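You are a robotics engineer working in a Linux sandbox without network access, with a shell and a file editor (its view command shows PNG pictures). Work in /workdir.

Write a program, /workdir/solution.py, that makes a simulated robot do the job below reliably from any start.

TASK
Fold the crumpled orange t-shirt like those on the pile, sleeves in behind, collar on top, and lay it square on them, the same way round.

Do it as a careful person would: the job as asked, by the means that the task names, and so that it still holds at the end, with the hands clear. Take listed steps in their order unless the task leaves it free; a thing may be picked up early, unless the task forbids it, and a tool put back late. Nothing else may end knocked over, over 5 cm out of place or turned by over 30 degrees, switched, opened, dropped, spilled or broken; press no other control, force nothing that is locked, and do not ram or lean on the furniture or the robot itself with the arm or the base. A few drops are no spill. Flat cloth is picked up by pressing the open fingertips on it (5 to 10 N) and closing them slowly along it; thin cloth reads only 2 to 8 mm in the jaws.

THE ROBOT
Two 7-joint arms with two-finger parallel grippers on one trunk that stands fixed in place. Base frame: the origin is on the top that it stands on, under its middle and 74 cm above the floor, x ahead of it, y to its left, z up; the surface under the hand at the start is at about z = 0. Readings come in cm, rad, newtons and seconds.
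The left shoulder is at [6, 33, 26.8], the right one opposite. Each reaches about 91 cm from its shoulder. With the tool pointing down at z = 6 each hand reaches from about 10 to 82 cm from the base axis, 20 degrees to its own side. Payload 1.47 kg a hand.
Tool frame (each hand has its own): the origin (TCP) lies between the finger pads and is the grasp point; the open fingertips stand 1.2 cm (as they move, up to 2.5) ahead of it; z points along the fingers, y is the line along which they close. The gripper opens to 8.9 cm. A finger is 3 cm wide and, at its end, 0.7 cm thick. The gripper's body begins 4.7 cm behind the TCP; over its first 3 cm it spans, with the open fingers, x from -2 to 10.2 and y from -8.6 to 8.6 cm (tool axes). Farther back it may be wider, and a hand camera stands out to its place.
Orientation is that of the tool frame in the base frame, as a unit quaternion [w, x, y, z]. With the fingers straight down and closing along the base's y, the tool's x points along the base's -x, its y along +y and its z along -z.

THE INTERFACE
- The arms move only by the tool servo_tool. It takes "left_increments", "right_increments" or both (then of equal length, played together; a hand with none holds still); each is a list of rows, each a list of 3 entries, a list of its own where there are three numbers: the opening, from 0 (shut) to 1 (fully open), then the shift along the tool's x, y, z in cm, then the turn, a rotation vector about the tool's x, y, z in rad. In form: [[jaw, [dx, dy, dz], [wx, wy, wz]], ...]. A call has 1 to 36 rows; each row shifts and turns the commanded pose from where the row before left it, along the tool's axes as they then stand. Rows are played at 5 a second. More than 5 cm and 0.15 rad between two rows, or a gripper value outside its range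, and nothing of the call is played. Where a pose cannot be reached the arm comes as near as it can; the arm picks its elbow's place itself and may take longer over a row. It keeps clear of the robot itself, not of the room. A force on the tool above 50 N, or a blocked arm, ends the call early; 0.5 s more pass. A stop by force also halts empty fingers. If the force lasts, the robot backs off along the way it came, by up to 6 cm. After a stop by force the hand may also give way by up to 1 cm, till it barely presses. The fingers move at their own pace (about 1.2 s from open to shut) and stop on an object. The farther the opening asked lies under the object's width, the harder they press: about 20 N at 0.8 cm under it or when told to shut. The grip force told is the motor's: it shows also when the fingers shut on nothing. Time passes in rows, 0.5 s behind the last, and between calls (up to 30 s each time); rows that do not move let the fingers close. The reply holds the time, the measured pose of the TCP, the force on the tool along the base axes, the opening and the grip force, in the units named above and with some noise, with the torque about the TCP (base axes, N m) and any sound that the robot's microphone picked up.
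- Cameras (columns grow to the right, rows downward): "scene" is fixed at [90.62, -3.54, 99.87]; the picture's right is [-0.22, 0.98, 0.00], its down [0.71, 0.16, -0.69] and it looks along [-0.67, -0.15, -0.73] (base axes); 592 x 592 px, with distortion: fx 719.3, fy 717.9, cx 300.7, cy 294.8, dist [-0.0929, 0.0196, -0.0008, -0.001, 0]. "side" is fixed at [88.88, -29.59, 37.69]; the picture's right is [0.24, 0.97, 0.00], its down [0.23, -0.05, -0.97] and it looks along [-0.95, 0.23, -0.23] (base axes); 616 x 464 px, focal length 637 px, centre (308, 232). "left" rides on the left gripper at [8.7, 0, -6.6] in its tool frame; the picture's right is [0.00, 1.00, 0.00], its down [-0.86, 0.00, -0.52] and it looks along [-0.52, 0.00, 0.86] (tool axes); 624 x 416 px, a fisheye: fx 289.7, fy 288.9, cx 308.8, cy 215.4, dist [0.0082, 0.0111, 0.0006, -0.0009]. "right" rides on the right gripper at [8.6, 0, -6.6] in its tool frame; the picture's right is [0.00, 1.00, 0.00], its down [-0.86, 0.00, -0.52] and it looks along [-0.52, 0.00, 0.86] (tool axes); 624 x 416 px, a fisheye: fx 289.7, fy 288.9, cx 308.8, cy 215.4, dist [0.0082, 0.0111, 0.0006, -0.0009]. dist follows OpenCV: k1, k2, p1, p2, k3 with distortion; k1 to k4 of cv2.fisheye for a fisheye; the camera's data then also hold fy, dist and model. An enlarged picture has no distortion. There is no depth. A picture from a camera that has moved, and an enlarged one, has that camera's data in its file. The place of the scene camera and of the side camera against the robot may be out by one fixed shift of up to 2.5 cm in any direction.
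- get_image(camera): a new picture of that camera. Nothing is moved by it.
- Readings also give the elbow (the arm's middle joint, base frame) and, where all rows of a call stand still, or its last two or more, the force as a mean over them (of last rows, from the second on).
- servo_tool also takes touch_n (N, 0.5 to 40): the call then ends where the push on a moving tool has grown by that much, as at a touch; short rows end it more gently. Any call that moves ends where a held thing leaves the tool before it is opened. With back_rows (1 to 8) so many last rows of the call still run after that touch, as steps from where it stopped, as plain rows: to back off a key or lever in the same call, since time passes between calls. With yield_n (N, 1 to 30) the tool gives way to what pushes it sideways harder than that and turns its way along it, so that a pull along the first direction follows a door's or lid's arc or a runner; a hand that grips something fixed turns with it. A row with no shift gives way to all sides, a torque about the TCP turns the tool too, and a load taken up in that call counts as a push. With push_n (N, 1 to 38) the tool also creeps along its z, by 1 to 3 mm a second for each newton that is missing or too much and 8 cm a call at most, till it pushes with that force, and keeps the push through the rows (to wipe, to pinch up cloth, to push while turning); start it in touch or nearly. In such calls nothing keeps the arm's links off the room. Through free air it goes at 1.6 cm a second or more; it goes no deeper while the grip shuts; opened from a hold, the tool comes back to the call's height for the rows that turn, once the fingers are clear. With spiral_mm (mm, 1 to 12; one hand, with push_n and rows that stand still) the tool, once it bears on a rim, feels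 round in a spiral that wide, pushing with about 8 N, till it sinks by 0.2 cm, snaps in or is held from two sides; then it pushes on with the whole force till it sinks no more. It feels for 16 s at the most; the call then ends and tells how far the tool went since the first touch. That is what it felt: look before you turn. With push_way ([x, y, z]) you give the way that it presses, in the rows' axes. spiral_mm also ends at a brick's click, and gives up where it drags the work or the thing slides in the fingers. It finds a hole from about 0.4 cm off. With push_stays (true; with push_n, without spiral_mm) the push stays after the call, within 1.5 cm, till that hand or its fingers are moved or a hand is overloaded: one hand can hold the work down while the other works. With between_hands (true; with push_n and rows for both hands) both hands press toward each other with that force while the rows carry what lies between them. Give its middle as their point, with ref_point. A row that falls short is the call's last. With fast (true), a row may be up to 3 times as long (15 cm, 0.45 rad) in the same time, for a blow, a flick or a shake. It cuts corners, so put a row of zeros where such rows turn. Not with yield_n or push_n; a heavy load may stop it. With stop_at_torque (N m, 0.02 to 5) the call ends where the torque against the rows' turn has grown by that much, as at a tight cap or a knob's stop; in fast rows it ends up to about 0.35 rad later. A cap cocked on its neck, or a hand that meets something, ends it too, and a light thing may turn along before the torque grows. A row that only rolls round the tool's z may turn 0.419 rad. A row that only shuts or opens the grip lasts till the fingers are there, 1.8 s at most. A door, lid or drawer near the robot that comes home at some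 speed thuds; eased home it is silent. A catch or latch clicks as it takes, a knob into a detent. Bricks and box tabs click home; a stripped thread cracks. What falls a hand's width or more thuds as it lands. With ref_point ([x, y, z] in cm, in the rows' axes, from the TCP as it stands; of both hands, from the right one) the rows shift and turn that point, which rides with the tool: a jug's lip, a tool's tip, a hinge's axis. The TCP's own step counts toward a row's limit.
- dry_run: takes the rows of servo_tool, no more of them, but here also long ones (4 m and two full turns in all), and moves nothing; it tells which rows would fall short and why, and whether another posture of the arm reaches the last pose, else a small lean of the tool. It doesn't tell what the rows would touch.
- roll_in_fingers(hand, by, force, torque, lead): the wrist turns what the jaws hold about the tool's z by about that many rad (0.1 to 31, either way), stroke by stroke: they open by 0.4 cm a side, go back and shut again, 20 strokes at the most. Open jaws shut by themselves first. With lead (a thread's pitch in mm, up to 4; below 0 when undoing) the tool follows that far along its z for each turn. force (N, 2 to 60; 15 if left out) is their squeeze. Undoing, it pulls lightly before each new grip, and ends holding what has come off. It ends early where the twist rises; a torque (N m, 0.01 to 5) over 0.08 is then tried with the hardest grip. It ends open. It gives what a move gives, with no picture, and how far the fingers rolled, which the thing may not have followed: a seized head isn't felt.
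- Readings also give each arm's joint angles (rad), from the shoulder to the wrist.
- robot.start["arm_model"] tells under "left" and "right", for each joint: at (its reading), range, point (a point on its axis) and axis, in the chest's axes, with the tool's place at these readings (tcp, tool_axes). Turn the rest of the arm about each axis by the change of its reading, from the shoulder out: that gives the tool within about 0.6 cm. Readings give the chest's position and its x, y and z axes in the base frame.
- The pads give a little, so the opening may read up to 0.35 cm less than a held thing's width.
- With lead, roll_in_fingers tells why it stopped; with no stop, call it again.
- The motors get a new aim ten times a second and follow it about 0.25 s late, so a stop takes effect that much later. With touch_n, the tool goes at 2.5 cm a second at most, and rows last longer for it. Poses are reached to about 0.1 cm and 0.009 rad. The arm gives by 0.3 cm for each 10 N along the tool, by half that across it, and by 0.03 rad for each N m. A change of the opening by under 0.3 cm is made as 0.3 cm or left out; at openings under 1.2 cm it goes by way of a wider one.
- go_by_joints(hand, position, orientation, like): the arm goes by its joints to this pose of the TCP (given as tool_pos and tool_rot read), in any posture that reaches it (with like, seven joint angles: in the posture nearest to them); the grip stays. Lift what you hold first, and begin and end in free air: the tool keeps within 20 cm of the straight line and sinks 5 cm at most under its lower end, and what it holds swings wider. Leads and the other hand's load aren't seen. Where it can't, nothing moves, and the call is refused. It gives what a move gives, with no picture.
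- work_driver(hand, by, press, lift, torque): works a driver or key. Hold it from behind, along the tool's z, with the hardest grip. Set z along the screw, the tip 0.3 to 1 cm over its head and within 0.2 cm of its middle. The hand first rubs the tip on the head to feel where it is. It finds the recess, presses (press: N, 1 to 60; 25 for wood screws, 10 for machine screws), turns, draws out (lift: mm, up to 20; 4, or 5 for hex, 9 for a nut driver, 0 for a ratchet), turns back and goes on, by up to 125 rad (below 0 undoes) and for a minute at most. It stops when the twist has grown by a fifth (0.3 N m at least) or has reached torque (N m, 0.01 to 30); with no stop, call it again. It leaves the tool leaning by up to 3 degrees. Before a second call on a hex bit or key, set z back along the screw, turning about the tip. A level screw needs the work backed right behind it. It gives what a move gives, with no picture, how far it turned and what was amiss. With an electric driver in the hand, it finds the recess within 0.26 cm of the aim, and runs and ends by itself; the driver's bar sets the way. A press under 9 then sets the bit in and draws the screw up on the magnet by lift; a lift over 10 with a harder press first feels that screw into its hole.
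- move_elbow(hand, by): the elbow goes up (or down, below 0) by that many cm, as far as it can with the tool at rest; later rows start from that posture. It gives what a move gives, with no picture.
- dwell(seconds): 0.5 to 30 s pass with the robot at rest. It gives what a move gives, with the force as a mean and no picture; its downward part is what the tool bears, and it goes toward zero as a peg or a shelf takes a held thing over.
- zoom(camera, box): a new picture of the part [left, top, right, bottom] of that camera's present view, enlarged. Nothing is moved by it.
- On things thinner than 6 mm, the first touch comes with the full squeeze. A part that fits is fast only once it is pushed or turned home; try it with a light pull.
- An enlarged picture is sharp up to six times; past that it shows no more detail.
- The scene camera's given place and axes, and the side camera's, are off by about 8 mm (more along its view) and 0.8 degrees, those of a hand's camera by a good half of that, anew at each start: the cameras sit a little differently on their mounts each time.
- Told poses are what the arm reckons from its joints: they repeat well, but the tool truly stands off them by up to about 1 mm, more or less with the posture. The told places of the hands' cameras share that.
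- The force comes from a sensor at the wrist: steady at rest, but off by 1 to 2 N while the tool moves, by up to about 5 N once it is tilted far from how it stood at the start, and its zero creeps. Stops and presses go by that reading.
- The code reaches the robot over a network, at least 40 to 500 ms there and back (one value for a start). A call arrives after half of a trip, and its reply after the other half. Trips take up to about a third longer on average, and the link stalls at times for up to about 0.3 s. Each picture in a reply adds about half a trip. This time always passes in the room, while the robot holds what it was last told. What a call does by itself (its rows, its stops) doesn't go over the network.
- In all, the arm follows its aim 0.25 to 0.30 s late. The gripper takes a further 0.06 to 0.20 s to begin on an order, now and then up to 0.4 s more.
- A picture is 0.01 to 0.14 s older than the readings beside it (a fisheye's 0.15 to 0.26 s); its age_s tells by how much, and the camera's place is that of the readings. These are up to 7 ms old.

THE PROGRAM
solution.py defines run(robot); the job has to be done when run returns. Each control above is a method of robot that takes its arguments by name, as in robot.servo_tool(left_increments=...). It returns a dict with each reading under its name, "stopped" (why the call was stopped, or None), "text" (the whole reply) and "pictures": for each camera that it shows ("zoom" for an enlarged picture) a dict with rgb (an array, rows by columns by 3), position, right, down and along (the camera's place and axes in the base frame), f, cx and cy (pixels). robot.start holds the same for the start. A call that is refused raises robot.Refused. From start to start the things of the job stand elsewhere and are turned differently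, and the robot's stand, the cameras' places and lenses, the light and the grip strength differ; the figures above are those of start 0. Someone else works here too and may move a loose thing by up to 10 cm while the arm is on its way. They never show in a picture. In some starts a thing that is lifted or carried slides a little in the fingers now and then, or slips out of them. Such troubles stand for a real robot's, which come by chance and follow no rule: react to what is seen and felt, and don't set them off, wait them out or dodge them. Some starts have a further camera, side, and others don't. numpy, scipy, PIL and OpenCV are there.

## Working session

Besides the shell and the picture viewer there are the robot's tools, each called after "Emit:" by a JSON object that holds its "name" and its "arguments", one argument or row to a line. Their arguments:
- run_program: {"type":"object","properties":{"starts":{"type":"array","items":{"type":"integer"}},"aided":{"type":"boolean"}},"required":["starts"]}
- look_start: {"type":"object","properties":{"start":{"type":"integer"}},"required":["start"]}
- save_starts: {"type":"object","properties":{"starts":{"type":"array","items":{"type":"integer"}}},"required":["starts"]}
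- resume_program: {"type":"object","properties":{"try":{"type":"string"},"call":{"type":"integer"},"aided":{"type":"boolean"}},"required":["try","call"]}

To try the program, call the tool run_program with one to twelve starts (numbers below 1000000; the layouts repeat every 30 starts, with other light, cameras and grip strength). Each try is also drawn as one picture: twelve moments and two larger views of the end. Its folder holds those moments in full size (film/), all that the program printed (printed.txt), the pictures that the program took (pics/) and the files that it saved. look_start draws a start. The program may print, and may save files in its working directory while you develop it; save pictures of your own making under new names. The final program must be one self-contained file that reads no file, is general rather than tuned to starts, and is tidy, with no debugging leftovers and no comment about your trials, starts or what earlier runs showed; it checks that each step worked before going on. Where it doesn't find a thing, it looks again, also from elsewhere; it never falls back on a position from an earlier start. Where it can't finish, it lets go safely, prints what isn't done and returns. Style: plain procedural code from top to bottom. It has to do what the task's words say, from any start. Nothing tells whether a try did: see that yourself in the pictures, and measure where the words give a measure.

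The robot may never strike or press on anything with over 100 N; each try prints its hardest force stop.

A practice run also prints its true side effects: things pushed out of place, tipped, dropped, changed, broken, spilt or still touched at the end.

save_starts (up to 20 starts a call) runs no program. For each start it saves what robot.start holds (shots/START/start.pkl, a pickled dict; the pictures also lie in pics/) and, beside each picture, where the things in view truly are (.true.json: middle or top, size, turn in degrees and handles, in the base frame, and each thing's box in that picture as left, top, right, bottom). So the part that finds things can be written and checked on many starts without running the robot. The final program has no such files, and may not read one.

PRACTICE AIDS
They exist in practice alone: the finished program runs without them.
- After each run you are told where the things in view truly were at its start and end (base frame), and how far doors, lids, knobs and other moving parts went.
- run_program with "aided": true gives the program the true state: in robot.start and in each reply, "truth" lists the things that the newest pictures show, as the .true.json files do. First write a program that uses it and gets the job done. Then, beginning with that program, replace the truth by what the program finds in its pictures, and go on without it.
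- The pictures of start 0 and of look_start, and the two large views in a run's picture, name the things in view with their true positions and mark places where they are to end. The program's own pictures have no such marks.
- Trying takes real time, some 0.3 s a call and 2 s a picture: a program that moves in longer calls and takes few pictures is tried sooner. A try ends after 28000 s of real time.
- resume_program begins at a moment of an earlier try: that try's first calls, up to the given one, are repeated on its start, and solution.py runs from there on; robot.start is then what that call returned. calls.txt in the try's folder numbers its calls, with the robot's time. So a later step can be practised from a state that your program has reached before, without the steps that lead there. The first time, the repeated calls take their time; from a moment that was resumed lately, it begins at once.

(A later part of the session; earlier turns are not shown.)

```bash
cd /workdir; cat dev/p3_hands.py
```

```text
LOOK = {"left": np.array([36, 15, 43.5, 0, 16, 0, 1.0]), "right": np.array([36, -15, 43.5, 360, 16, 0, 1.0])}
PARK = {"left": np.array([36, 42, 34, 20, 0, 0, 1.0]), "right": np.array([36, -42, 34, 340, 0, 0, 1.0])}
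LOOK_POSTURE = [0.45, -0.1, 0, 1.45, 0.1, 2.0, -2.66]
LEAN_CHANGES = np.mgrid[-50:51:5, -50:51:5].reshape(2, -1).T
# How far the entries of a route's corner may be changed to make room.
FIXED, LEANING, FREE = (0,) * 7, (0, 0, 0, 0, 15, 15, 0), (8, 8, 4, 50, 25, 25, 0)


def upward(leans):
    """The direction from the fingertips to the wrist."""
    angles = np.radians(np.linalg.norm(leans, axis=-1, keepdims=True))
    return np.concatenate([np.radians(leans) * np.sinc(angles / np.pi), np.cos(angles)], -1)


def easy_lean(hand, tips, lean):
    """The lean nearest to the wanted one that keeps the wrist within reach and off foot, mast and board."""
    leans = np.asarray(lean, float) + LEAN_CHANGES
    wrists = tips + 28.5 * upward(leans)
    reach = wrists - W["arm"][hand]["points"][0]
    strains = [25 - np.hypot(reach[:, 0], reach[:, 1]), np.linalg.norm(reach, axis=1) - 67,
               13 - np.hypot(wrists[:, 0] + 3, wrists[:, 1]), wrists[:, 0] + 10 - W["walls"][1],
               np.linalg.norm(leans, axis=1) - 55]
    return leans[np.argmin(np.linalg.norm(LEAN_CHANGES, axis=1) + 20 * np.maximum(strains, 0).sum(0))]


def raised(pose, by):
    return changed(pose, z=pose[2] + by)


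def grip_at(edge, inward, opening, height=0.0, margin=0.5):
    """A pinch across an edge: the outer finger comes down just inside it, the inner one stays put in closing."""
    return {"start": edge + (margin + opening / 2) * inward, "end": edge + (margin + opening) * inward,
            "way": inward, "opening": opening, "height": height, "tilt": np.zeros(2)}


def scoop_at(edge, inward, opening, height, slant):
    """A grip on the edge of a stack of layers: the inner finger comes down on it, the outer one on the table."""
    grip = grip_at(edge, inward, opening, height, P["scoop margin"] - abs(slant) / 40)
    grip = swivelled(dict(grip, end=grip["end"] - 0.6 * inward), slant)
    return dict(grip, tilt=-min(10 + 15 * height, 24) * grip["way"])


def grip_round(place, way, opening):
    """A pinch that closes evenly on a place."""
    return {"start": place, "end": place, "way": way, "opening": opening, "height": 0.3, "tilt": np.zeros(2)}


def swivelled(grip, angle):
    """The same pinch with its closing direction turned."""
    way = heading(bearing(grip["way"]) + angle)
    return dict(grip, way=way, end=grip["start"] + np.linalg.norm(grip["end"] - grip["start"]) * way)


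def station_poses(hand, stations, yaw):
    """Poses with shut jaws for stations [x, y, z, turn from the yaw, wanted lean x, lean y]."""
    return [np.r_[s[:3], yaw + s[3], easy_lean(hand, s[:3], s[4:]), 0] for s in np.array(stations, float)]


def grip_routes(hand, grip, stations):
    """Ways to come down on a grip, shut the jaws and take the cloth through the stations."""
    carried, options = np.array(station_poses(hand, stations, 0)), []
    for yaw in (bearing(grip["way"]) - 90) % 180 + np.array([-180, 0, 180, 360]):
        if abs(yaw - bearing(grip["start"] - foot(hand)) - 180) > 200:
            continue
        tilt = np.zeros((1, 4 + len(carried), 7))
        tilt[0, 1:4, 4:6] = 10 * heading(yaw)
        ways = np.concatenate([leeway(FREE, LEANING, FIXED, FIXED, *[LEANING] * len(carried)), tilt])
        lean = easy_lean(hand, np.r_[grip["start"], 0], grip["tilt"]) @ heading(yaw) * heading(yaw)
        down = np.r_[grip["start"], grip["height"] + 0.8, yaw, lean, grip["opening"] / FULL_OPENING]
        over, shut = raised(down, 9), changed(down, xy=grip["end"], lean=lean + grip["tilt"], jaw=0)
        between = (pose_of(hand) + over) / 2
        for cost, via in ((0, between), (0.1, changed(between, xy=(36, 22 * SIDE[hand]), z=32, yaw=yaw, lean=0))):
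            options.append((np.vstack([via, over, down, shut, carried + [0, 0, 0, yaw, 0, 0, 0]]), ways,
                            cost + lean @ lean / 600))
    return options


def aside_routes(hand, count):
    """Ways for a hand that has nothing to do: staying where it is, or going out of the way."""
    return [([pose] * count, leeway(*[FIXED] * count), cost) for pose, cost in ((pose_of(hand), 0), (PARK[hand], 0.1))]


def plan(grips, stations, cost=0.0):
    """The best routes for the hands that have a grip; a hand with none keeps out of the way."""
    count = 4 + len(next(iter(stations.values())))
    chosen = choose({hand: grip_routes(hand, grips[hand], stations[hand]) if hand in grips
                     else aside_routes(hand, count) for hand in HANDS})
    log("  plan %s room %.1f cost %.1f" % (list(grips), chosen["room"], chosen["cost"] + cost), chosen["explain"], "tilts", [int(np.hypot(*chosen["routes"][h][2, 4:6])) for h in grips])  #DEV
    return dict(chosen, grips=grips, cost=chosen["cost"] + cost)


def best_plan(tries):
    """The cheapest plan that leaves room, out of tries (cost, grips, stations), or None. Missed grips cost extra."""
    best = None
    tries = [(cost + 3 * sum(hand in grips and np.linalg.norm(grips[hand]["start"] - place) < 3
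                             for hand, place in W["missed"]), grips, stations) for cost, grips, stations in tries]
    for cost, grips, stations in sorted(tries, key=lambda each: each[0])[:20]:
        if best and best["cost"] < cost + 1.5:
            break
        chosen = plan(grips, stations, cost)
        if chosen["room"] > 0.3 and (best is None or chosen["cost"] < best["cost"]):
            best = chosen
    return best


def plan_on(stations):
    """Routes that take the hands, as they stand, through further stations."""
    chosen = choose({hand: [(station_poses(hand, stations[hand], pose_of(hand)[3]),
                             leeway(*[LEANING] * len(stations[hand])), 0)] for hand in HANDS})
    log("  plan on %.1f" % chosen["room"], chosen["explain"])  #DEV
    return chosen


def holding(hand):
    return W["jaw"][hand] < 0.05 and W["now"][hand + "_finger_gap"] > 0.13


def come_down(routes, hands):
    """Sets the open fingertips just over the cloth. False if they don't get there."""
    corner = {hand: 1.5 * np.sin(np.radians(np.hypot(*routes[hand][2, 4:6]))) for hand in hands}
    return (move({hand: routes[hand][:2] for hand in HANDS}, step=9, turn=16, fast=True) and
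            move({hand: [raised(routes[hand][2], corner[hand] + by) for by in (1.5, 0)] for hand in hands}, step=4))


def closing_poses(hand, route):
    """Poses that close the jaws along the cloth from where they press on it."""
    down = pose_of(hand)
    shares = np.linspace(0, 1 - 1.4 / FULL_OPENING / route[2][6], P["closing"] + 1)[1:]
    shift = np.r_[(route[3] - route[2])[:2], 0, 0, 0, 0, -down[6]]
    return [down + share * shift + [0.01 * k, 0, 0, 0, 0, 0, 0] for k, share in enumerate(np.r_[shares, 1, 1, 1], 1)]


def scooping_poses(hand, grip):
    """Poses that keep the inner finger on a stack of layers while the outer one gathers them from the table up."""
    down, poses = pose_of(hand), []
    stack = max(down[2] - 1.5 * np.sin(np.radians(np.hypot(*down[4:6]))) - P["floor"], 0)
    for opening in np.r_[np.linspace(grip["opening"], 1.6, 5), 0, 0, 0]:
        span = max(opening, 1.2)
        tilt = np.arcsin(min(stack / (span + 0.7), 0.42))
        inward = (grip["opening"] - span * np.cos(tilt)) / 2
        poses.append(np.r_[down[:2] + inward * grip["way"], down[2] - span / 2 * np.sin(tilt), down[3],
                           down[4:6] - np.degrees(tilt) * grip["way"], opening / FULL_OPENING])
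    return poses


def pinch(chosen):
    """Presses the open fingertips on the cloth and closes them along it. True if all the hands have cloth."""
    routes, hands = chosen["routes"], list(chosen["grips"])
    W["slipped"], stacked = False, chosen["grips"][hands[0]]["tilt"].any()
    if come_down(routes, hands):
        move({hand: pose_of(hand) for hand in hands}, rows=7 if stacked or routes[hands[0]][2, 2] > 3 else 3, push_n=7)
        if stacked:
            move({hand: scooping_poses(hand, chosen["grips"][hand]) for hand in hands})
        else:
            move({hand: closing_poses(hand, routes[hand]) for hand in hands}, push_n=7)
    empty = [(hand, chosen["grips"][hand]["start"]) for hand in hands if not holding(hand)]
    W["missed"] = W["missed"] + empty if empty else []
    return not empty


def carry(chosen, first=0, last=None, **pace):
    """Takes the cloth through some of the plan's stations, with the leans set anew for the arms' present postures."""
    ahead = {hand: route[4 + first:] for hand, route in chosen["routes"].items()}
    anew = choose({hand: [(route, leeway(*[LEANING if hand in chosen["grips"] else FIXED] * len(route)), 0)]
                   for hand, route in ahead.items()})
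    log("  plan carry %.1f" % anew["room"], anew["explain"])  #DEV
    for hand in HANDS:
        ahead[hand][:] = anew["routes"][hand]
    return move({hand: chosen["routes"][hand][4:][first:last] for hand in chosen["grips"]}, **pace)


def let_go(wipes, rise=0.0):
    """Opens the jaws of some hands and lifts them off the cloth, each stroking its edge flat along a vector."""
    options, steps = {}, ((0.2, 0), (0.45, 0), (0.7, 0.1), (0.9, 0.5), (1, 1.8), (1, 4.5), (1, 8))
    for hand in HANDS:
        here = changed(pose_of(hand), jaw=max(W["jaw"][hand], P["release"]))
        route = [here + np.r_[share * np.asarray(wipes.get(hand, (0, 0))), up + min(2 * share, 1) * rise, 0, 0, 0, 0]
                 for share, up in steps]
        ways = np.zeros((4, len(steps), 7))
        ways[0, :, 0] = ways[1, :, 1] = [0, 0, 0, 0.3, 1, 2, 3]
        ways[2, :, 4] = ways[3, :, 5] = [0, 1, 2, 4, 7, 10, 15]
        options[hand] = [(route, ways, 0)] if hand in wipes else aside_routes(hand, len(steps))[:1]
    chosen = choose(options)
    log("  plan release %.1f" % chosen["room"], chosen["explain"])  #DEV
    move({hand: chosen["routes"][hand] for hand in wipes})


def go_look():
    """Brings both hands to where their cameras overlook the table."""
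    for _ in range(3):
        options = {}
        for hand in HANDS:
            here, goal, side = pose_of(hand), LOOK[hand], SIDE[hand]
            middle = (here + goal) / 2
            firsts = [changed((3 * here + goal) / 4, z=max(here[2], 18)), changed(here, xy=(36, 20 * side), z=24, lean=0),
                      changed(here, xy=(30, 52 * side), z=26, lean=0)]
            seconds = [middle, changed(middle, xy=(36, 20 * side), z=32), changed(goal, xy=(36, 35 * side), z=30)]
            options[hand] = [([a, b, goal], leeway(FREE, FREE, FIXED), 0.1 * (i + j))
                             for i, a in enumerate(firsts) for j, b in enumerate(seconds)]
        chosen = choose(options)
        log("  back %.1f" % chosen["room"], chosen["explain"])  #DEV
        legs = 3 if chosen["room"] > 0 else 1
        if move({hand: chosen["routes"][hand][:legs] for hand in HANDS}, step=9, turn=18, fast=True) and legs == 3:
            break
    for hand in HANDS:
        if abs(joints(hand)[2]) > 0.25 or np.linalg.norm(pose_of(hand) - LOOK[hand]) > 6:
            turn = orientation(LOOK[hand])[0]
            try:
                W["now"] = W["robot"].go_by_joints(
                    hand=hand, position=(LOOK[hand][:3] - turn.apply(FINGERTIPS)).tolist(),
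                    orientation=np.roll(turn.as_quat(), 1).tolist(), like=LOOK_POSTURE)
            except W["robot"].Refused:
                pass


def look():
    go_look()
    return [take_picture(hand) for hand in HANDS]


def look_at_pile(near):
    """Takes two pictures from above a place and measures the pile there; None if there is none."""
    hand, other = HANDS if near[1] > 0 else HANDS[::-1]
    options = []
    for yaw in range(-60, 421, 30):
        way = heading(yaw)
        a, b = (np.r_[near + 6 * way + k * normal(way), 37, yaw, 16 * way, 1] for k in (6, -6))
        via = changed((pose_of(hand) + a) / 2, xy=(36, 0.8 * near[1]))
        options.append(([via, a, b], leeway(FREE, FIXED, FIXED), abs(yaw - pose_of(hand)[3]) / 200))
    chosen = choose({hand: options, other: aside_routes(other, 3)})
    log("  pile look %.1f" % chosen["room"], chosen["explain"], chosen["routes"][hand][1].round())  #DEV
    pictures = []
    for legs in (slice(0, 2), slice(2, 3)):
        routes = {each: chosen["routes"][each][legs] for each in HANDS}
        if chosen["room"] < 0 or not move(routes, step=9, turn=18, fast=True):
            return None
        W["now"] = W["robot"].dwell(seconds=0.5)
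        pictures.append(take_picture(hand))
    pile = measure_pile(pictures, near)
    log("pile", pile and {k: np.round(v, 2).tolist() for k, v in pile.items() if k != "rough"})  #DEV
    keep("pile", show(top_view(pictures[0], pile["top"] if pile else 4)[0], near))  #DEV
    return pile
```

```bash
cd /workdir; sed -n 1,290p dev/p4_steps.py
```

```text
def begin(robot):
    """Notes the robot's state and turns the hands toward the table, well back from anything ahead."""
    W.update(robot=robot, now=robot.start, walls=[-18, 200], things=np.array([[200, 0, 0, 1.0]]))
    W.update(held=[], lifts=0, missed=[], turned=None, hem_holds=0, stage="open", home=None)
    W["jaw"] = {hand: min(1.0, robot.start[hand + "_finger_gap"] / FULL_OPENING) for hand in HANDS}
    learn_arms(robot.start)
    move({"left": changed(pose_of("left"), xy=(36, 16), z=33, jaw=1),
          "right": changed(pose_of("right"), xy=(36, min(-22, pose_of("right")[1])), z=33, jaw=1)}, step=9, fast=True)
    move({hand: changed(pose_of(hand), yaw=LOOK[hand][3]) for hand in HANDS}, step=14, turn=24, fast=True)


def note_things(pile, clutter):
    """Keeps the pile and the clutter in mind, as obstacles and as the bounds of the room for folding."""
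    W["pile"], W["clutter"] = pile, clutter
    stack = [np.r_[pile["middle"] + a * pile["along"] + b * normal(pile["along"]), 0, pile["top"]]
             for a in (-8, 0, 8) for b in (-7, 0, 7)]
    W["things"] = np.array(stack + [np.r_[place, z, 3.5] for place in clutter for z in (4, 11)])
    y, radius = W["things"][:, 1], W["things"][:, 3] + 0.5 + 0.3 * W["things"][:, 2]
    W["span"] = (y + radius)[y < 0].max(initial=-45), (y - radius)[y > 0].min(initial=45)


def survey():
    """Finds the end of the table, the clutter and the pile. False if there is no pile to be seen."""
    views = [top_view(picture, 0.5) for picture in look()]
    W["end"], W["board"] = find_table_end(views)
    W["walls"] = [-200, W["end"]] if W["board"] else [-18, 200]
    log("end", W["end"], W["board"])  #DEV
    cloth = np.any([orange(view) & seen for view, seen in views], 0) & (PLACES[..., 0] < W["end"] - 1)
    places = sorted((PLACES[part].mean(0) for part in blobs(cloth, 40)), key=lambda place: -abs(place[1]))
    for place in places + [np.array(spot, float) for spot in ((30, 38), (30, -38), (5, -58), (5, 58))]:
        pile = look_at_pile(place)
        if pile and np.linalg.norm(pile["middle"] - place) > 9:
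            pile = look_at_pile(pile["middle"])
        if pile:
            note_things(dict(pile, **pile["rough"], top=pile["top"] + 1), find_clutter(views))
            return True
        go_look()
    return False


def middle_for(width):
    """The y nearest to the robot's middle at which something that wide lies clear of the pile and the clutter."""
    low, high = W["span"][0] + width / 2, W["span"][1] - width / 2
    return min(max(0, low), high) if W["pile"]["middle"][1] > 0 else max(min(0, high), low)


def out_of_bounds(place):
    """How far a place lies past where the fingers can press on the table."""
    return max(0.0, place[0] - W["end"] + (3.0 if W["board"] else 1.0))


def draw_out(spots, height=0.3):
    """Lifts the shirt by one of the spots (cost, place, way) so that it hangs free, and lays it out lengthwise."""
    log("OP draw_out")  #DEV
    x, low, high = min(W["end"] - 15, 37), max(W["span"][0] + 6, -38), min(W["span"][1] - 5, 17)
    tries = []
    for cost, place, way in spots:
        for hand, start, end in (("right", high, low), ("left", low + 10, high)):
            for k, turn in enumerate((0, 45, -45, 90)):
                grip = dict(grip_round(place, heading(bearing(way) + turn), 5), height=height)
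                stations = [[*(place + 4 * unit([x - place[0], 0])), 12 + 5 * height, 0, 0, 0], [x, start, 56, 0, 0, 0],
                            [x - 1, (start + end) / 2, 28, 0, 0, 0], [x - 2, end, 2, 0, 0, 0]]
                tries.append((cost + 0.2 * k + 2 * (hand == "left"), {hand: grip}, {hand: stations}))
    chosen = best_plan(tries)
    if chosen:
        if pinch(chosen) and carry(chosen, 0, 2) and carry(chosen, 2):
            W.update(held=[pose_of(hand)[:2] for hand in chosen["grips"]], lifts=W["lifts"] + 1)
        let_go(dict.fromkeys(chosen["grips"], (0, 0)))
    return chosen is not None


def level_stations(path, width, turn=0.0):
    """Stations for two level hands `width` apart, whose middle follows a path of (x, y, z, turn, wanted lean x)."""
    return {hand: [[*((x, y) + SIDE[hand] * width / 2 * heading(90 + angle)), z, turn + angle, lean, 0]
                   for x, y, z, angle, lean in path] for hand in HANDS}


def lifting_try(cost, grips, top, onward=()):
    """A try at lifting the cloth by two grips, which turn about their middle till they are level at the top.

    The grips are also to suit the path that is to follow from there."""
    left, right = (grips[hand]["end"] for hand in HANDS)
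    turn, width = (90 - bearing(left - right) + 180) % 360 - 180, 0.96 * np.linalg.norm(left - right) - 1
    path = [(*((left + right) / 2 * (1 - share) + share * np.array(top[:2])), height * top[2], (turned - 1) * turn, 0)
            for share, turned, height in ((0.12, 0.08, 0.25), (0.55, 0.55, 0.65))]
    path.append((*top, 0, -15 if top[0] > 30 else 15))
    return cost + max(abs(turn) - 100, 0) / 8, grips, level_stations(path + list(onward), width, turn)


def hang_up(chosen):
    """Lifts the cloth and draws the hands apart until it is taut. Gives their distance, or None without a hold."""
    if not (pinch(chosen) and carry(chosen, 0, 3)):
        let_go(dict.fromkeys(HANDS, (0, 0)))
        return None
    step = np.array([0, (54 - pose_of("left")[1] + pose_of("right")[1]) / 2, 0, 0, 0, 0, 0])
    if not W["slipped"] and step[1] > 0:
        move({hand: pose_of(hand) + SIDE[hand] * step for hand in HANDS}, step=0.5, touch_n=2.5)
    log("stretched", pose_of("left")[1] - pose_of("right")[1], truth_now())  #DEV
    return pose_of("left")[1] - pose_of("right")[1]


def lay_down(routes, wipe=(0, 0), **pace):
    move(routes, **pace)
    W["held"] = [pose_of(hand)[:2] for hand in HANDS]
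    let_go(dict.fromkeys(HANDS, wipe))


def lay_short(width):
    """Lays down what hangs between the hands so that its lower part lies flat, and all of it within reach."""
    y = middle_for(width + 4)
    near = max(16, 6 + np.sqrt(max(20 ** 2 - max(33 - abs(y) - width / 2, 0) ** 2, 0)))
    far = min(W["end"] - 4.5, near + 33)
    path = [(far, y, 35, 0, -15), (near + 3, y, 38 - far + near, 0, 0), (near, y, 2, 0, 10)]
    lay_down(plan_on(level_stations(path, width - 1.2))["routes"])


def from_last_hold(corners):
    """How far each corner lies from where the hands let go last."""
    held = np.linspace(W["held"][0], W["held"][-1], 30)
    return [np.linalg.norm(held - tip, axis=1).min() for tip, _, _ in corners]


def hang_by_corners(corners):
    """Hangs the shirt by a corner that was held last and the one that hung lowest, and lays it down again.

    After a hold by the hem it takes both far corners instead, so that the hem hangs free and unfolds."""
    log("OP corners")  #DEV
    away, tries = from_last_hold(corners), []
    for i, (a, a_inward, a_share) in enumerate(corners):
        for k, (b, b_inward, b_share) in enumerate(corners):
            apart, (near, far) = np.linalg.norm(a - b), sorted((away[i], away[k]))
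            worth = (near / 2 if W["hem_holds"] else far - near / 2) + 0.35 * apart - 40 * (a_share + b_share)
            top = (min(W["end"] - 6, 46), middle_for(apart + 4), 47)
            for turn in (0, 45, -45) if apart > 18 else ():
                way = heading(bearing(a - b) + 90 + turn)
                grips = {"left": grip_round(a + 2.6 * a_inward, way, 4.5), "right": grip_round(b + 2.6 * b_inward, way, 4.5)}
                tries.append(lifting_try(abs(turn) / 60 - worth, grips, top))
    chosen = best_plan(tries)
    width = chosen and hang_up(chosen)
    if width:
        lay_short(width)
    return chosen is not None


def hem_grips(cloth, left, right, opening, height=0.0, margin=0.5):
    """Ways to pinch a hem just inside its two corners, square to it or aslant, as (cost, grips)."""
    along, grips = way_into(cloth, left, right), {}
    for hand, corner in zip(HANDS, (left, right)):
        out = SIDE[hand] * unit(left - right)
        inside = corner + 4 * along - 4 * out
        place = inside + (min(edge_along(cloth["depth"], inside, out), 6) - 1.9) * out
        edge = place - min(edge_along(cloth["depth"], place, -along), 7) * along
        farther = out_of_bounds(edge + margin * along) / max(-along[0], 0.2)
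        if value_at(cloth["depth"], [inside])[0] < 0.3 or farther > 3.5:
            return []
        grips[hand] = grip_at(edge, along, opening, height, margin + farther)
    inward = np.sign(normal(along) @ (right - left))
    return [(slant / 30, {hand: swivelled(grips[hand], SIDE[hand] * inward * slant) for hand in HANDS})
            for slant in (0, 30, 55)]


def collar_side():
    """The sign of x toward which the flat shirt's collar has to lie: it is turned over on its way to the pile."""
    return -np.sign(W["pile"]["along"][0])


def long_path():
    """The path of the hem's middle that lays the whole shirt out, with its collar to that side."""
    y, far = middle_for(SLEEVE_SPAN), min(W["end"] + (-3.3 if W["board"] else 4), 56)
    top, hem = np.array(((far, y), (P["hem x"], 0.3 * y)) if collar_side() > 0 else
                        ((P["top x"], y), (min(far, W["end"] - 3), y)))
    angle = bearing(collar_side() * (top - hem))
    return [(*top, P["top z"], angle, -15 * collar_side()), (*(0.36 * top + 0.64 * hem), 16.5, angle, 0), (*hem, P["hem z"], angle, 0)]


def print_shows():
    """Whether the hands' cameras see white on the shirt's chest, which lies on the table already."""
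    left, right = (pose_of(hand)[:2] for hand in HANDS)
    along = collar_side() * normal(unit(right - left))
    chest = {"middle": (left + right) / 2 + 15.5 * along, "along": along, "width": 14, "length": 12}
    cells, areas = (beyond_box(chest, PLACES) < 0) & (PLACES[..., 0] < W["end"] - 1.2), []
    for hand in HANDS:
        view, seen = top_view(take_picture(hand), 0.5)
        keep("face", show(view * seen[..., None])[100:350, 175:465])  #DEV
        white = (view[..., 2] > 0.6 * view[..., 0]) & (view[..., 0] > 0.55)
        areas.append((white & seen & cells).sum() * CELL ** 2)
    log("face", areas, truth_now())  #DEV
    return max(areas) > 4


def sideways_path(sign, turn):
    """The path that turns the hem and puts it down toward +y or -y, with the shirt beside it."""
    x, y = min(W["end"] - (7 if W["board"] else 4), 49) - 16, 4 * sign - 2
    return [(x + 4, 0, 40, 0, 0), (x + 2, y - 7 * sign, 47, turn / 2, 0), (x, y - 13 * sign, 40, turn, 0),
            (x, y - 12 * sign, 14, turn, 0), (x, y, 2, turn, 0)]


def turn_about(width, side):
    """Puts the hem down sideways, so that the hands can change corners. False if there is no room for that.

    `side` is the sign of x toward which the shirt lay from its hem when it was gripped, as the hands stand now."""
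    plans = [dict(plan_on(level_stations(sideways_path(sign, -90 * sign * side), width - 1.2)), sign=sign) for sign in (1, -1)]
    chosen = min(plans, key=lambda each: each["cost"] - 0.5 * each["sign"])
    if chosen["room"] > 0.3:
        log("OP turn about")  #DEV
        lay_down(chosen["routes"])
        out, ahead = unit(W["held"][1] - W["held"][0]), np.array([0, chosen["sign"]])
        W["turned"] = (W["held"][1] + 2 * out + ahead, W["held"][0] - 2 * out + ahead)
    return chosen["room"] > 0.3


def lying_side(grips):
    """The sign of x toward which the cloth lies from two grips on its hem, once they are turned level."""
    return np.sign(grips["left"]["way"] @ normal(grips["right"]["end"] - grips["left"]["end"]))


def hang_by_hem(cloth, pairs):
    """Hangs the shirt by its hem, at one of the pairs (cost, left corner, right corner), and lays it out on its front.

    Where that would bring the print on top, it is put down for the hands to change corners instead."""
    log("OP hem", len(pairs))  #DEV
    path, tries = long_path(), []
    top = (min(path[0][0], W["end"] - 1), path[0][1], 50)
    front_up, back_up = cloth["print"] > 60, cloth["print"] < 6 and cloth["area"] > 1250
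    for cost, left, right in pairs:
        for more, grips in hem_grips(cloth, left, right, P["hem"]):
            side = lying_side(grips)
            if front_up if side == collar_side() else back_up:
                tries += [lifting_try(cost + more + 4, grips, (36, 0, 50), sideways_path(sign, -90 * sign * side)[1:3])
                          for sign in (1, -1)]
            else:
                tries.append(lifting_try(cost + more, grips, top, path[1:]))
    chosen = best_plan(tries)
    width = chosen and hang_up(chosen)
    if width and (W["slipped"] or abs(width - 32) > 3.5):
        lay_short(width)
        W["hem_holds"] = 0
    elif width:
        W["hem_holds"] += 1
        side = lying_side(chosen["grips"])
        if not ((front_up if side == collar_side() else back_up) and turn_about(width, side)):
            routes = plan_on(level_stations(path, width - 0.6))["routes"]
            move({hand: routes[hand][:2] for hand in HANDS}, step=4)
            if not (print_shows() and turn_about(width, side)):
                lay_down({hand: routes[hand][2:] for hand in HANDS}, step=3)
    return chosen is not None


def open_further(cloth, corners, hems):
    """Takes the next step toward a shirt that lies flat on its front."""
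    turned, W["turned"] = W["turned"], None
    if turned and hang_by_hem(cloth, [(0, *turned)]):
        return
    if hems:
        _, a, b = hems[0]
        laid_well = np.linalg.norm(a - b) > 30.5 and W["hem_holds"] < (4 if cloth["print"] > 60 else 3)
        if (laid_well or not W["hem_holds"]) and hang_by_hem(cloth, [(0, a, b), (0, b, a)]):
            return
    corners = [corner for corner in corners if not out_of_bounds(corner[0] + 2 * corner[1])]
    drawn = box_of(cloth["mask"])["length"] > (44 if W["lifts"] < 2 else 32)
    if not (W["held"] and drawn and hang_by_corners(corners)):
        away = from_last_hold(corners) if W["held"] else [3 * np.linalg.norm(tip - cloth["middle"]) for tip, _, _ in corners]
        draw_out([(24 * share - far, tip + 3.2 * inward, inward) for (tip, inward, share), far in zip(corners, away)]
                 + [(10, cloth["middle"], np.array([1.0, 0]))])
    W["hem_holds"] = 0


def fold(holds, line, way):
    """Folds the cloth over a line, given by a place on it and the way across it, by one of the holds (cost, grips)."""
    tries, drop = [], P["drop"]
    for cost, grips in holds:
        stations = {}
        for hand, grip in grips.items():
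            reach = (line - grip["end"]) @ way
            stations[hand] = [[*(grip["end"] + ahead * reach * way), 0.6 * drop + up * reach, 0, *(ahead / 2 * P["lean"] * way)]
                              for ahead, up in ((0.25, 0.55), (0.9, 0.8), (1.6, 0.55))]
            stations[hand].append([*(grip["end"] + (2 * reach - 0.4 * drop) * way), drop, 0, *(P["lean"] * way)])
        tries.append((cost, grips, stations))
    chosen = best_plan(tries)
    if chosen:
        if pinch(chosen):
            carry(chosen, 0, step=3)
        let_go(dict.fromkeys(HANDS, P["wipe"] * way))
    return chosen is not None


def fold_side(cloth, shirt, sign, at_hem, at_collar):
    """Folds one side in with its sleeve, over a line that lies so far from the middle at the hem and at the collar."""
```

```bash
cd /workdir; sed -n 290,560p dev/p4_steps.py
```

```text
    """Folds one side in with its sleeve, over a line that lies so far from the middle at the hem and at the collar."""
    along, across = shirt["along"], sign * normal(shirt["along"])
    points = PLACES[cloth["mask"]]
    tip = points[np.argmax(points @ (across + 0.1 * along))]
    sleeve = tip - 4 * across - 0.8 * along
    hem = shirt["hem"] + (shirt["half"] - 4) * across + 4 * along
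    hem = hem - (edge_along(cloth["depth"], hem, -along) - 2.0) * along
    grips = [grip_at(place + edge_along(cloth["depth"], place, across) * across, -across, opening)
             for place, opening in ((sleeve, P["sleeve"]), (hem, P["corner"]))]
    holds = [(0, dict(zip(hands, grips))) for hands in (HANDS[::sign], HANDS[::-sign])]
    return fold(holds, shirt["hem"] + at_hem * across, -sign * normal(unit(shirt["length"] * along + (at_collar - at_hem) * across)))


def first_fold(cloth, shirt):
    """How far from the middle the left side's fold runs at the hem and at the collar; None unless it is neat."""
    across, along = normal(shirt["along"]), shirt["along"]
    shirt["hem"] = shirt["hem"] + (extent(cloth, shirt["hem"], along) - shirt["length"]) * along
    shirt["hem"] = shirt["hem"] - (np.median(side_edges(cloth, shirt, -1, BODY_ROWS)) - shirt["half"]) * across
    rows = np.arange(3, shirt["length"] - 5, 2)
    edges = side_edges(cloth, shirt, 1, rows)
    line = np.polyfit(rows, edges, 1)
    ends = np.polyval(line, [0, shirt["length"]])
    log("  first fold", ends.round(1), edges.round(1).tolist(), side_edges(cloth, shirt, -1, BODY_ROWS).round(1).tolist())  #DEV
    straight = np.abs(np.polyval(line, rows) - edges).max() < 1.3 * P["lax"]
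    return ends if straight and np.abs(ends - STRIP / 2 - 0.3).max() < 2.5 * P["lax"] else None


def rolling_tries(cloth, middle, way, path, opening, height, cost):
    """Tries at gripping both edges of folded cloth level with a place, and turning it over from there along a way.

    The hands roll by half a turn meanwhile, so that the end beyond them lands flat. Each row of the path holds
    x, y and z, the turn of the way, the share of the roll, and the hands' leans outward and backward."""
    outs = {hand: SIDE[hand] * np.sign(way[0]) * normal(way) for hand in HANDS}
    edges = {hand: middle + edge_along(cloth["depth"], middle, outs[hand]) * outs[hand] for hand in HANDS}
    half = np.linalg.norm(edges["left"] - edges["right"]) / 2 - opening - P["scoop margin"] + 0.6 + P["taut"] / 2
    tries = []
    for slants in ((0, 0), (P["slant"], 0), (0, P["slant"]), (P["slant"], P["slant"])):
        grips, stations = {}, {}
        for hand, slant in zip(HANDS, slants):
            sign = SIDE[hand] * np.sign(way[0])
            grips[hand] = scoop_at(edges[hand], -outs[hand], opening, height, sign * slant)
            stations[hand] = []
            for x, y, z, turn, share, outward, backward in path:
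                out, ahead = heading(bearing(outs[hand]) + turn), heading(bearing(way) + turn)
                stations[hand].append([*((x, y) + half * out), z, turn + share * sign * (180 - slant),
                                       *(outward * out - backward * ahead)])
        tries.append((cost + sum(slants) / 12 + 5 * max(out_of_bounds(edge) for edge in edges.values()), grips, stations))
    return tries


def release_sides(wipe):
    """Lets go of both edges and strokes them outward, with the lower fingers kept off what lies beneath."""
    out = unit((pose_of("left") - pose_of("right"))[:2])
    slope = max(abs(tool_turn(hand).apply([0, 1, 0])[2]) for hand in HANDS)
    let_go({hand: wipe * SIDE[hand] * out for hand in HANDS}, P["release"] * FULL_OPENING / 2 * slope)


def middle_across(cloth, place, way):
    """The middle between the cloth's edges, level with a place."""
    left, right = (edge_along(cloth["depth"], place, sign * normal(way)) for sign in (1, -1))
    return place + (left - right) / 2 * normal(way)


def fold_in_half(cloth, strip):
    """Folds the strip's hem half onto its collar half."""
    way, tries = strip["along"], []
    crease = middle_across(cloth, strip["middle"] + (strip["length"] / 2 - P["packet length"]) * way, way)
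    shoulders = middle_across(cloth, crease + 15 * way, way)
    to_hem = min(edge_along(cloth["depth"], crease + k * normal(way), -way) for k in (6, -6))
    for spare in P["half back"]:
        reach = to_hem - spare
        start = middle_across(cloth, crease - reach * way, way)
        end = crease + (reach - P["loss"]) * unit(shoulders - crease)
        path = [(*((1 - ahead) * start + ahead * end), z, 0, share, P["half lean"], P["half hang"] * (ahead > 0.6))
                for ahead, z, share in ((0.12, 0.55 * reach + 1, 0.15), (0.45, 0.8 * reach + 1, 0.5),
                                        (0.8, 0.55 * reach + 2, 0.9), (1, P["half drop"], 1))]
        tries += rolling_tries(cloth, start, way, path, P["half"], 0.3, spare)
    chosen = best_plan(tries)
    if chosen:
        if pinch(chosen):
            carry(chosen, 0, step=3)
            log("laid", truth_now())  #DEV
        release_sides(P["half wipe"])
        W["hem half"] = to_hem - P["loss"]
    return chosen is not None


def put_on_pile(cloth, packet):
    """Takes the folded shirt by its sides, near the collar, and turns it over onto the pile. False if it isn't taken."""
    pile, way = W["pile"], -packet["along"]
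    free = min(W["hem half"] - P["hem spare"], packet["length"] - P["collar spare"])
    crease = packet["middle"] + edge_along(cloth["depth"], packet["middle"], way) * way
    start = middle_across(cloth, crease - free * way, way)
    turn, level = (bearing(pile["along"]) - bearing(way) + 180) % 360 - 180, pile["top"]
    end = pile["middle"] + (free - packet["length"] / 2 + P["shift"]) * pile["along"]
    over, high = end - (free + P["over"]) * pile["along"], level + free + 7
    log("  free %.1f of %.1f" % (free, packet["length"]), "turn", turn)  #DEV
    lean = P["pile lean"]
    path = [(*(start + 0.2 * free * way), 0.55 * free + 1, 0, 0.15, 30, 0), (*(start + 0.75 * free * way), free + 1, 0, 0.45, lean, 0),
            (*(start + 0.9 * free * way), high, 0, 0.5, lean, 0), (max(over[0], 28), 0.5 * (start[1] + over[1]), high, turn / 2, 0.5, lean, 0),
            (*over, high - 2, turn, 0.5, lean, 0), (*over, level + free + 1.5, turn, 0.55, lean, 0),
            (*(end - 0.8 * free * pile["along"]), level + 0.82 * free + 1.5, turn, 0.7, lean, 10),
            (*(end - 0.35 * free * pile["along"]), level + 0.45 * free + 2.5, turn, 0.95, lean, P["pile hang"]),
            (*end, level + 4, turn, 1, lean, P["pile hang"])]
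    chosen = best_plan(rolling_tries(cloth, start, way, path, P["scoop"], 1.3, 0))
    if chosen is None:
        return False
    held = pinch(chosen)
    if held and carry(chosen, 0, 5, step=3.5) and not W["slipped"]:
        log("over pile", truth_now())  #DEV
        if carry(chosen, 5, step=2.5):
            move({hand: raised(pose_of(hand), -P["sink"]) for hand in HANDS}, step=0.5, touch_n=2)
            log("on pile", truth_now())  #DEV
    elif held:
        move({hand: chosen["routes"][hand][6:2:-1] for hand in HANDS}, step=3)
    release_sides(P["packet wipe"])
    return held


def place_in_reach(pile):
    """Where a pile that lies beside one arm has to be for the other arm to reach it too; None if it does already."""
    x, y = pile["middle"]
    return None if abs(y) < 46 and x > 24 else np.array([max(x, min(31, W["end"] - 25)), np.clip(y, -P["pile y"], P["pile y"])])


def push_pile(goal, axis):
    """Pushes the pile by its lowest shirt, with two open fingers, till it stands level with a goal and square to it."""
    pile = W["pile"]
    hand, other = HANDS if pile["middle"][1] > 0 else HANDS[::-1]
    way = max((heading(bearing(goal["along"]) + turn) for turn in (0, 90, 180, 270)),
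              key=lambda each: each[axis] * (goal["middle"] - pile["middle"])[axis])
    shift = (goal["middle"] - pile["middle"]) @ way * way
    if shift @ way < 1.5:
        return True
    touch = pile["middle"] - (1.7 + pile["length" if abs(way @ pile["along"]) > 0.7 else "width"] / 2) * way
    touch[1] += 1.5 * SIDE[hand] * (axis == 0)  # leaves the wrist more room beside its own shoulder
    options, tilt = [], np.zeros((1, 7, 7))
    tilt[0, 1:, 4:6] = 4 * way
    for yaw in bearing(way) % 180 + np.array([-180, 0, 180, 360]):
        down = np.r_[touch - 2.5 * way, 0.3, yaw, -P["push lean"] * way, 0.9]
        clear = changed(down, xy=touch + shift - 2 * way)
        route = [changed((pose_of(hand) + down) / 2, z=28), raised(down, 14), down, changed(down, xy=touch),
                 changed(down, xy=touch + shift), clear, raised(clear, 13)]
        options.append((route, np.concatenate([leeway(FREE, LEANING, *[FIXED] * 4, LEANING), tilt]),
                        abs(yaw - pose_of(hand)[3]) / 200))
    note_things(dict(pile, top=-9), W["clutter"])
    chosen = choose({hand: options, other: aside_routes(other, 7)})
    log("  plan slide %.1f" % chosen["room"], chosen["explain"], chosen["routes"][hand][2].round())  #DEV
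    routes = chosen["routes"]
    pushed = chosen["room"] > 0 and move({each: routes[each][:2] for each in HANDS}, step=9, turn=18, fast=True)
    if pushed:
        move({hand: raised(routes[hand][2], 6)})
        move({hand: raised(routes[hand][2], -2)}, step=0.5, touch_n=3)
        height = pose_of(hand)[2] + 0.4
        pushed = height < 1.2 and move({hand: [changed(pose, z=height) for pose in routes[hand][2:5]]}, step=1.2)
        move({hand: pose_of(hand) + routes[hand][5:] - routes[hand][4]})
    note_things(dict(pile, middle=pile["middle"] + pushed * shift), W["clutter"])
    return pushed


def find_pile_again():
    """Measures the pile anew where it was last. False if it isn't there."""
    pile = look_at_pile(W["pile"]["middle"])
    if pile:
        note_things(pile, W["clutter"])
    return pile is not None


def slide_pile(goal, axes):
    """Slides the pile to a place, first along one of the base's axes and then along the other."""
    for axis in axes:
        for _ in range(3):
            pushed = push_pile(goal, axis)
            find_pile_again()
            if pushed:
                break


def lies_neatly(top, pile):
    """Whether the top of the pile, as measured with the shirt on it, is a neat new layer that lies square on the old."""
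    if top is None:
        return False
    axes = np.array([pile["along"], normal(pile["along"])])
    growth = np.array([top["length"] - pile["length"], top["width"] - pile["width"]])
    edges = np.abs(axes @ (top["middle"] - pile["middle"])) + growth / 2
    mark = np.abs(axes @ (top["mark"] - pile["mark"]))
    log("  neat? growth", growth.round(1), "edges", edges.round(1), "mark", mark.round(1), "fill %.2f rise %.1f turn %.0f" % (top["fill"], top["top"] - pile["top"], np.degrees(np.arccos(min(1, top["along"] @ pile["along"])))))  #DEV
    return (growth.max() < 2.9 and edges.max() < 2.5 and mark[0] < 3 and mark[1] < 2 and top["fill"] > 0.86
            and top["along"] @ pile["along"] > 0.985 and top["top"] > pile["top"] + 0.6)


def put_away(cloth, packet):
    """Lays the folded shirt on the pile, and takes it off again unless it lies there neatly. True if it does."""
    pile = W["pile"]
    if not put_on_pile(cloth, packet):
        return False
    go_look()
    top = look_at_pile(pile["middle"])
    log("placed", truth_now())  #DEV
    if lies_neatly(top, pile):
        W["pile"] = dict(pile, top=top["top"])
        return True
    if P.get("keep", 0): return True  #DEV
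    go_look()
    W["stage"] = "open"
    draw_out([(k, pile["middle"] + (5 - 4 * k) * pile["along"], pile["along"]) for k in range(3)], pile["top"] + 2)
    return False


def fits(box, width, length):
    return abs(box["width"] - width) < 2.2 * P["lax"] and abs(box["length"] - length) < 2.2 * P["lax"] and box["fill"] > 0.85


def next_step(cloth):
    """Checks what the last step has left, and takes the step that follows from it. True once the shirt is put away."""
    stage, shirt = W["stage"], W.get("shirt")
    box = box_of(cloth["mask"], shirt and shirt["along"])
    if stage == "halved" and (fits(box, FOLDED[0], P["packet length"]) or P.get("force") and box["length"] < 30) and len(W["missed"]) < 5:
        find_pile_again()
        near = place_in_reach(W["pile"])
        if near is not None:
            W["home"] = W["home"] or W["pile"]
            slide_pile(dict(W["home"], middle=near), (0, 1))
        views = [top_view(picture, 1.2) for picture in look()]
        cloth = find_cloth(views)
        return cloth is not None and put_away(cloth, box_of(cloth["mask"], shirt["along"]))
    if stage in ("both sides", "halved") and fits(box, FOLDED[0], shirt["length"] + 1) and fold_in_half(cloth, box):
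        W["stage"] = "halved"
        return False
    ends = first_fold(cloth, shirt) if stage in ("one side", "both sides") and box["width"] > 26 else None
    if ends is not None:
        at_hem, at_collar = np.clip(STRIP + np.array([0.8, 0.1]) - ends, STRIP / 2 - 1.2, STRIP / 2 + 1)
        if fold_side(cloth, shirt, -1, at_hem, at_collar):
            W["stage"] = "both sides"
            return False
    W["stage"], corners = "open", find_corners(cloth)
    hems = find_hems(cloth, corners)
    W["shirt"] = measure_flat(cloth, *hems[0][1:]) if hems and cloth["print"] < 6 else None
    if (W["shirt"] and W["shirt"]["along"][0] * collar_side() > 0.93
            and fold_side(cloth, W["shirt"], 1, STRIP / 2 + 0.2, STRIP / 2 - 0.5)):
        W.update(stage="one side", held=[], lifts=0, hem_holds=0)
    else:
        if W["step"] > P["steps"] - 5: return True  #DEV
        open_further(cloth, corners, hems)
    return False


def run(robot):
    if not dev_setup(robot):  #DEV
      begin(Counting(robot))
      if not survey():
        print("Not done: the pile of folded shirts was not found.")
        return
    for W["step"] in range(P["steps"]):
        views = [top_view(picture, 0.5) for picture in look()]
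        cloth = find_cloth(views)
        dev_look(views, cloth)  #DEV
        if cloth and next_step(cloth):
            break
    if W["home"]:
        x, y = W["home"]["middle"]
        slide_pile(dict(W["home"], middle=np.array([x, np.sign(y) * max(abs(y), min(abs(y) + 2.5, 55))])), (1, 0))
    go_look()
```

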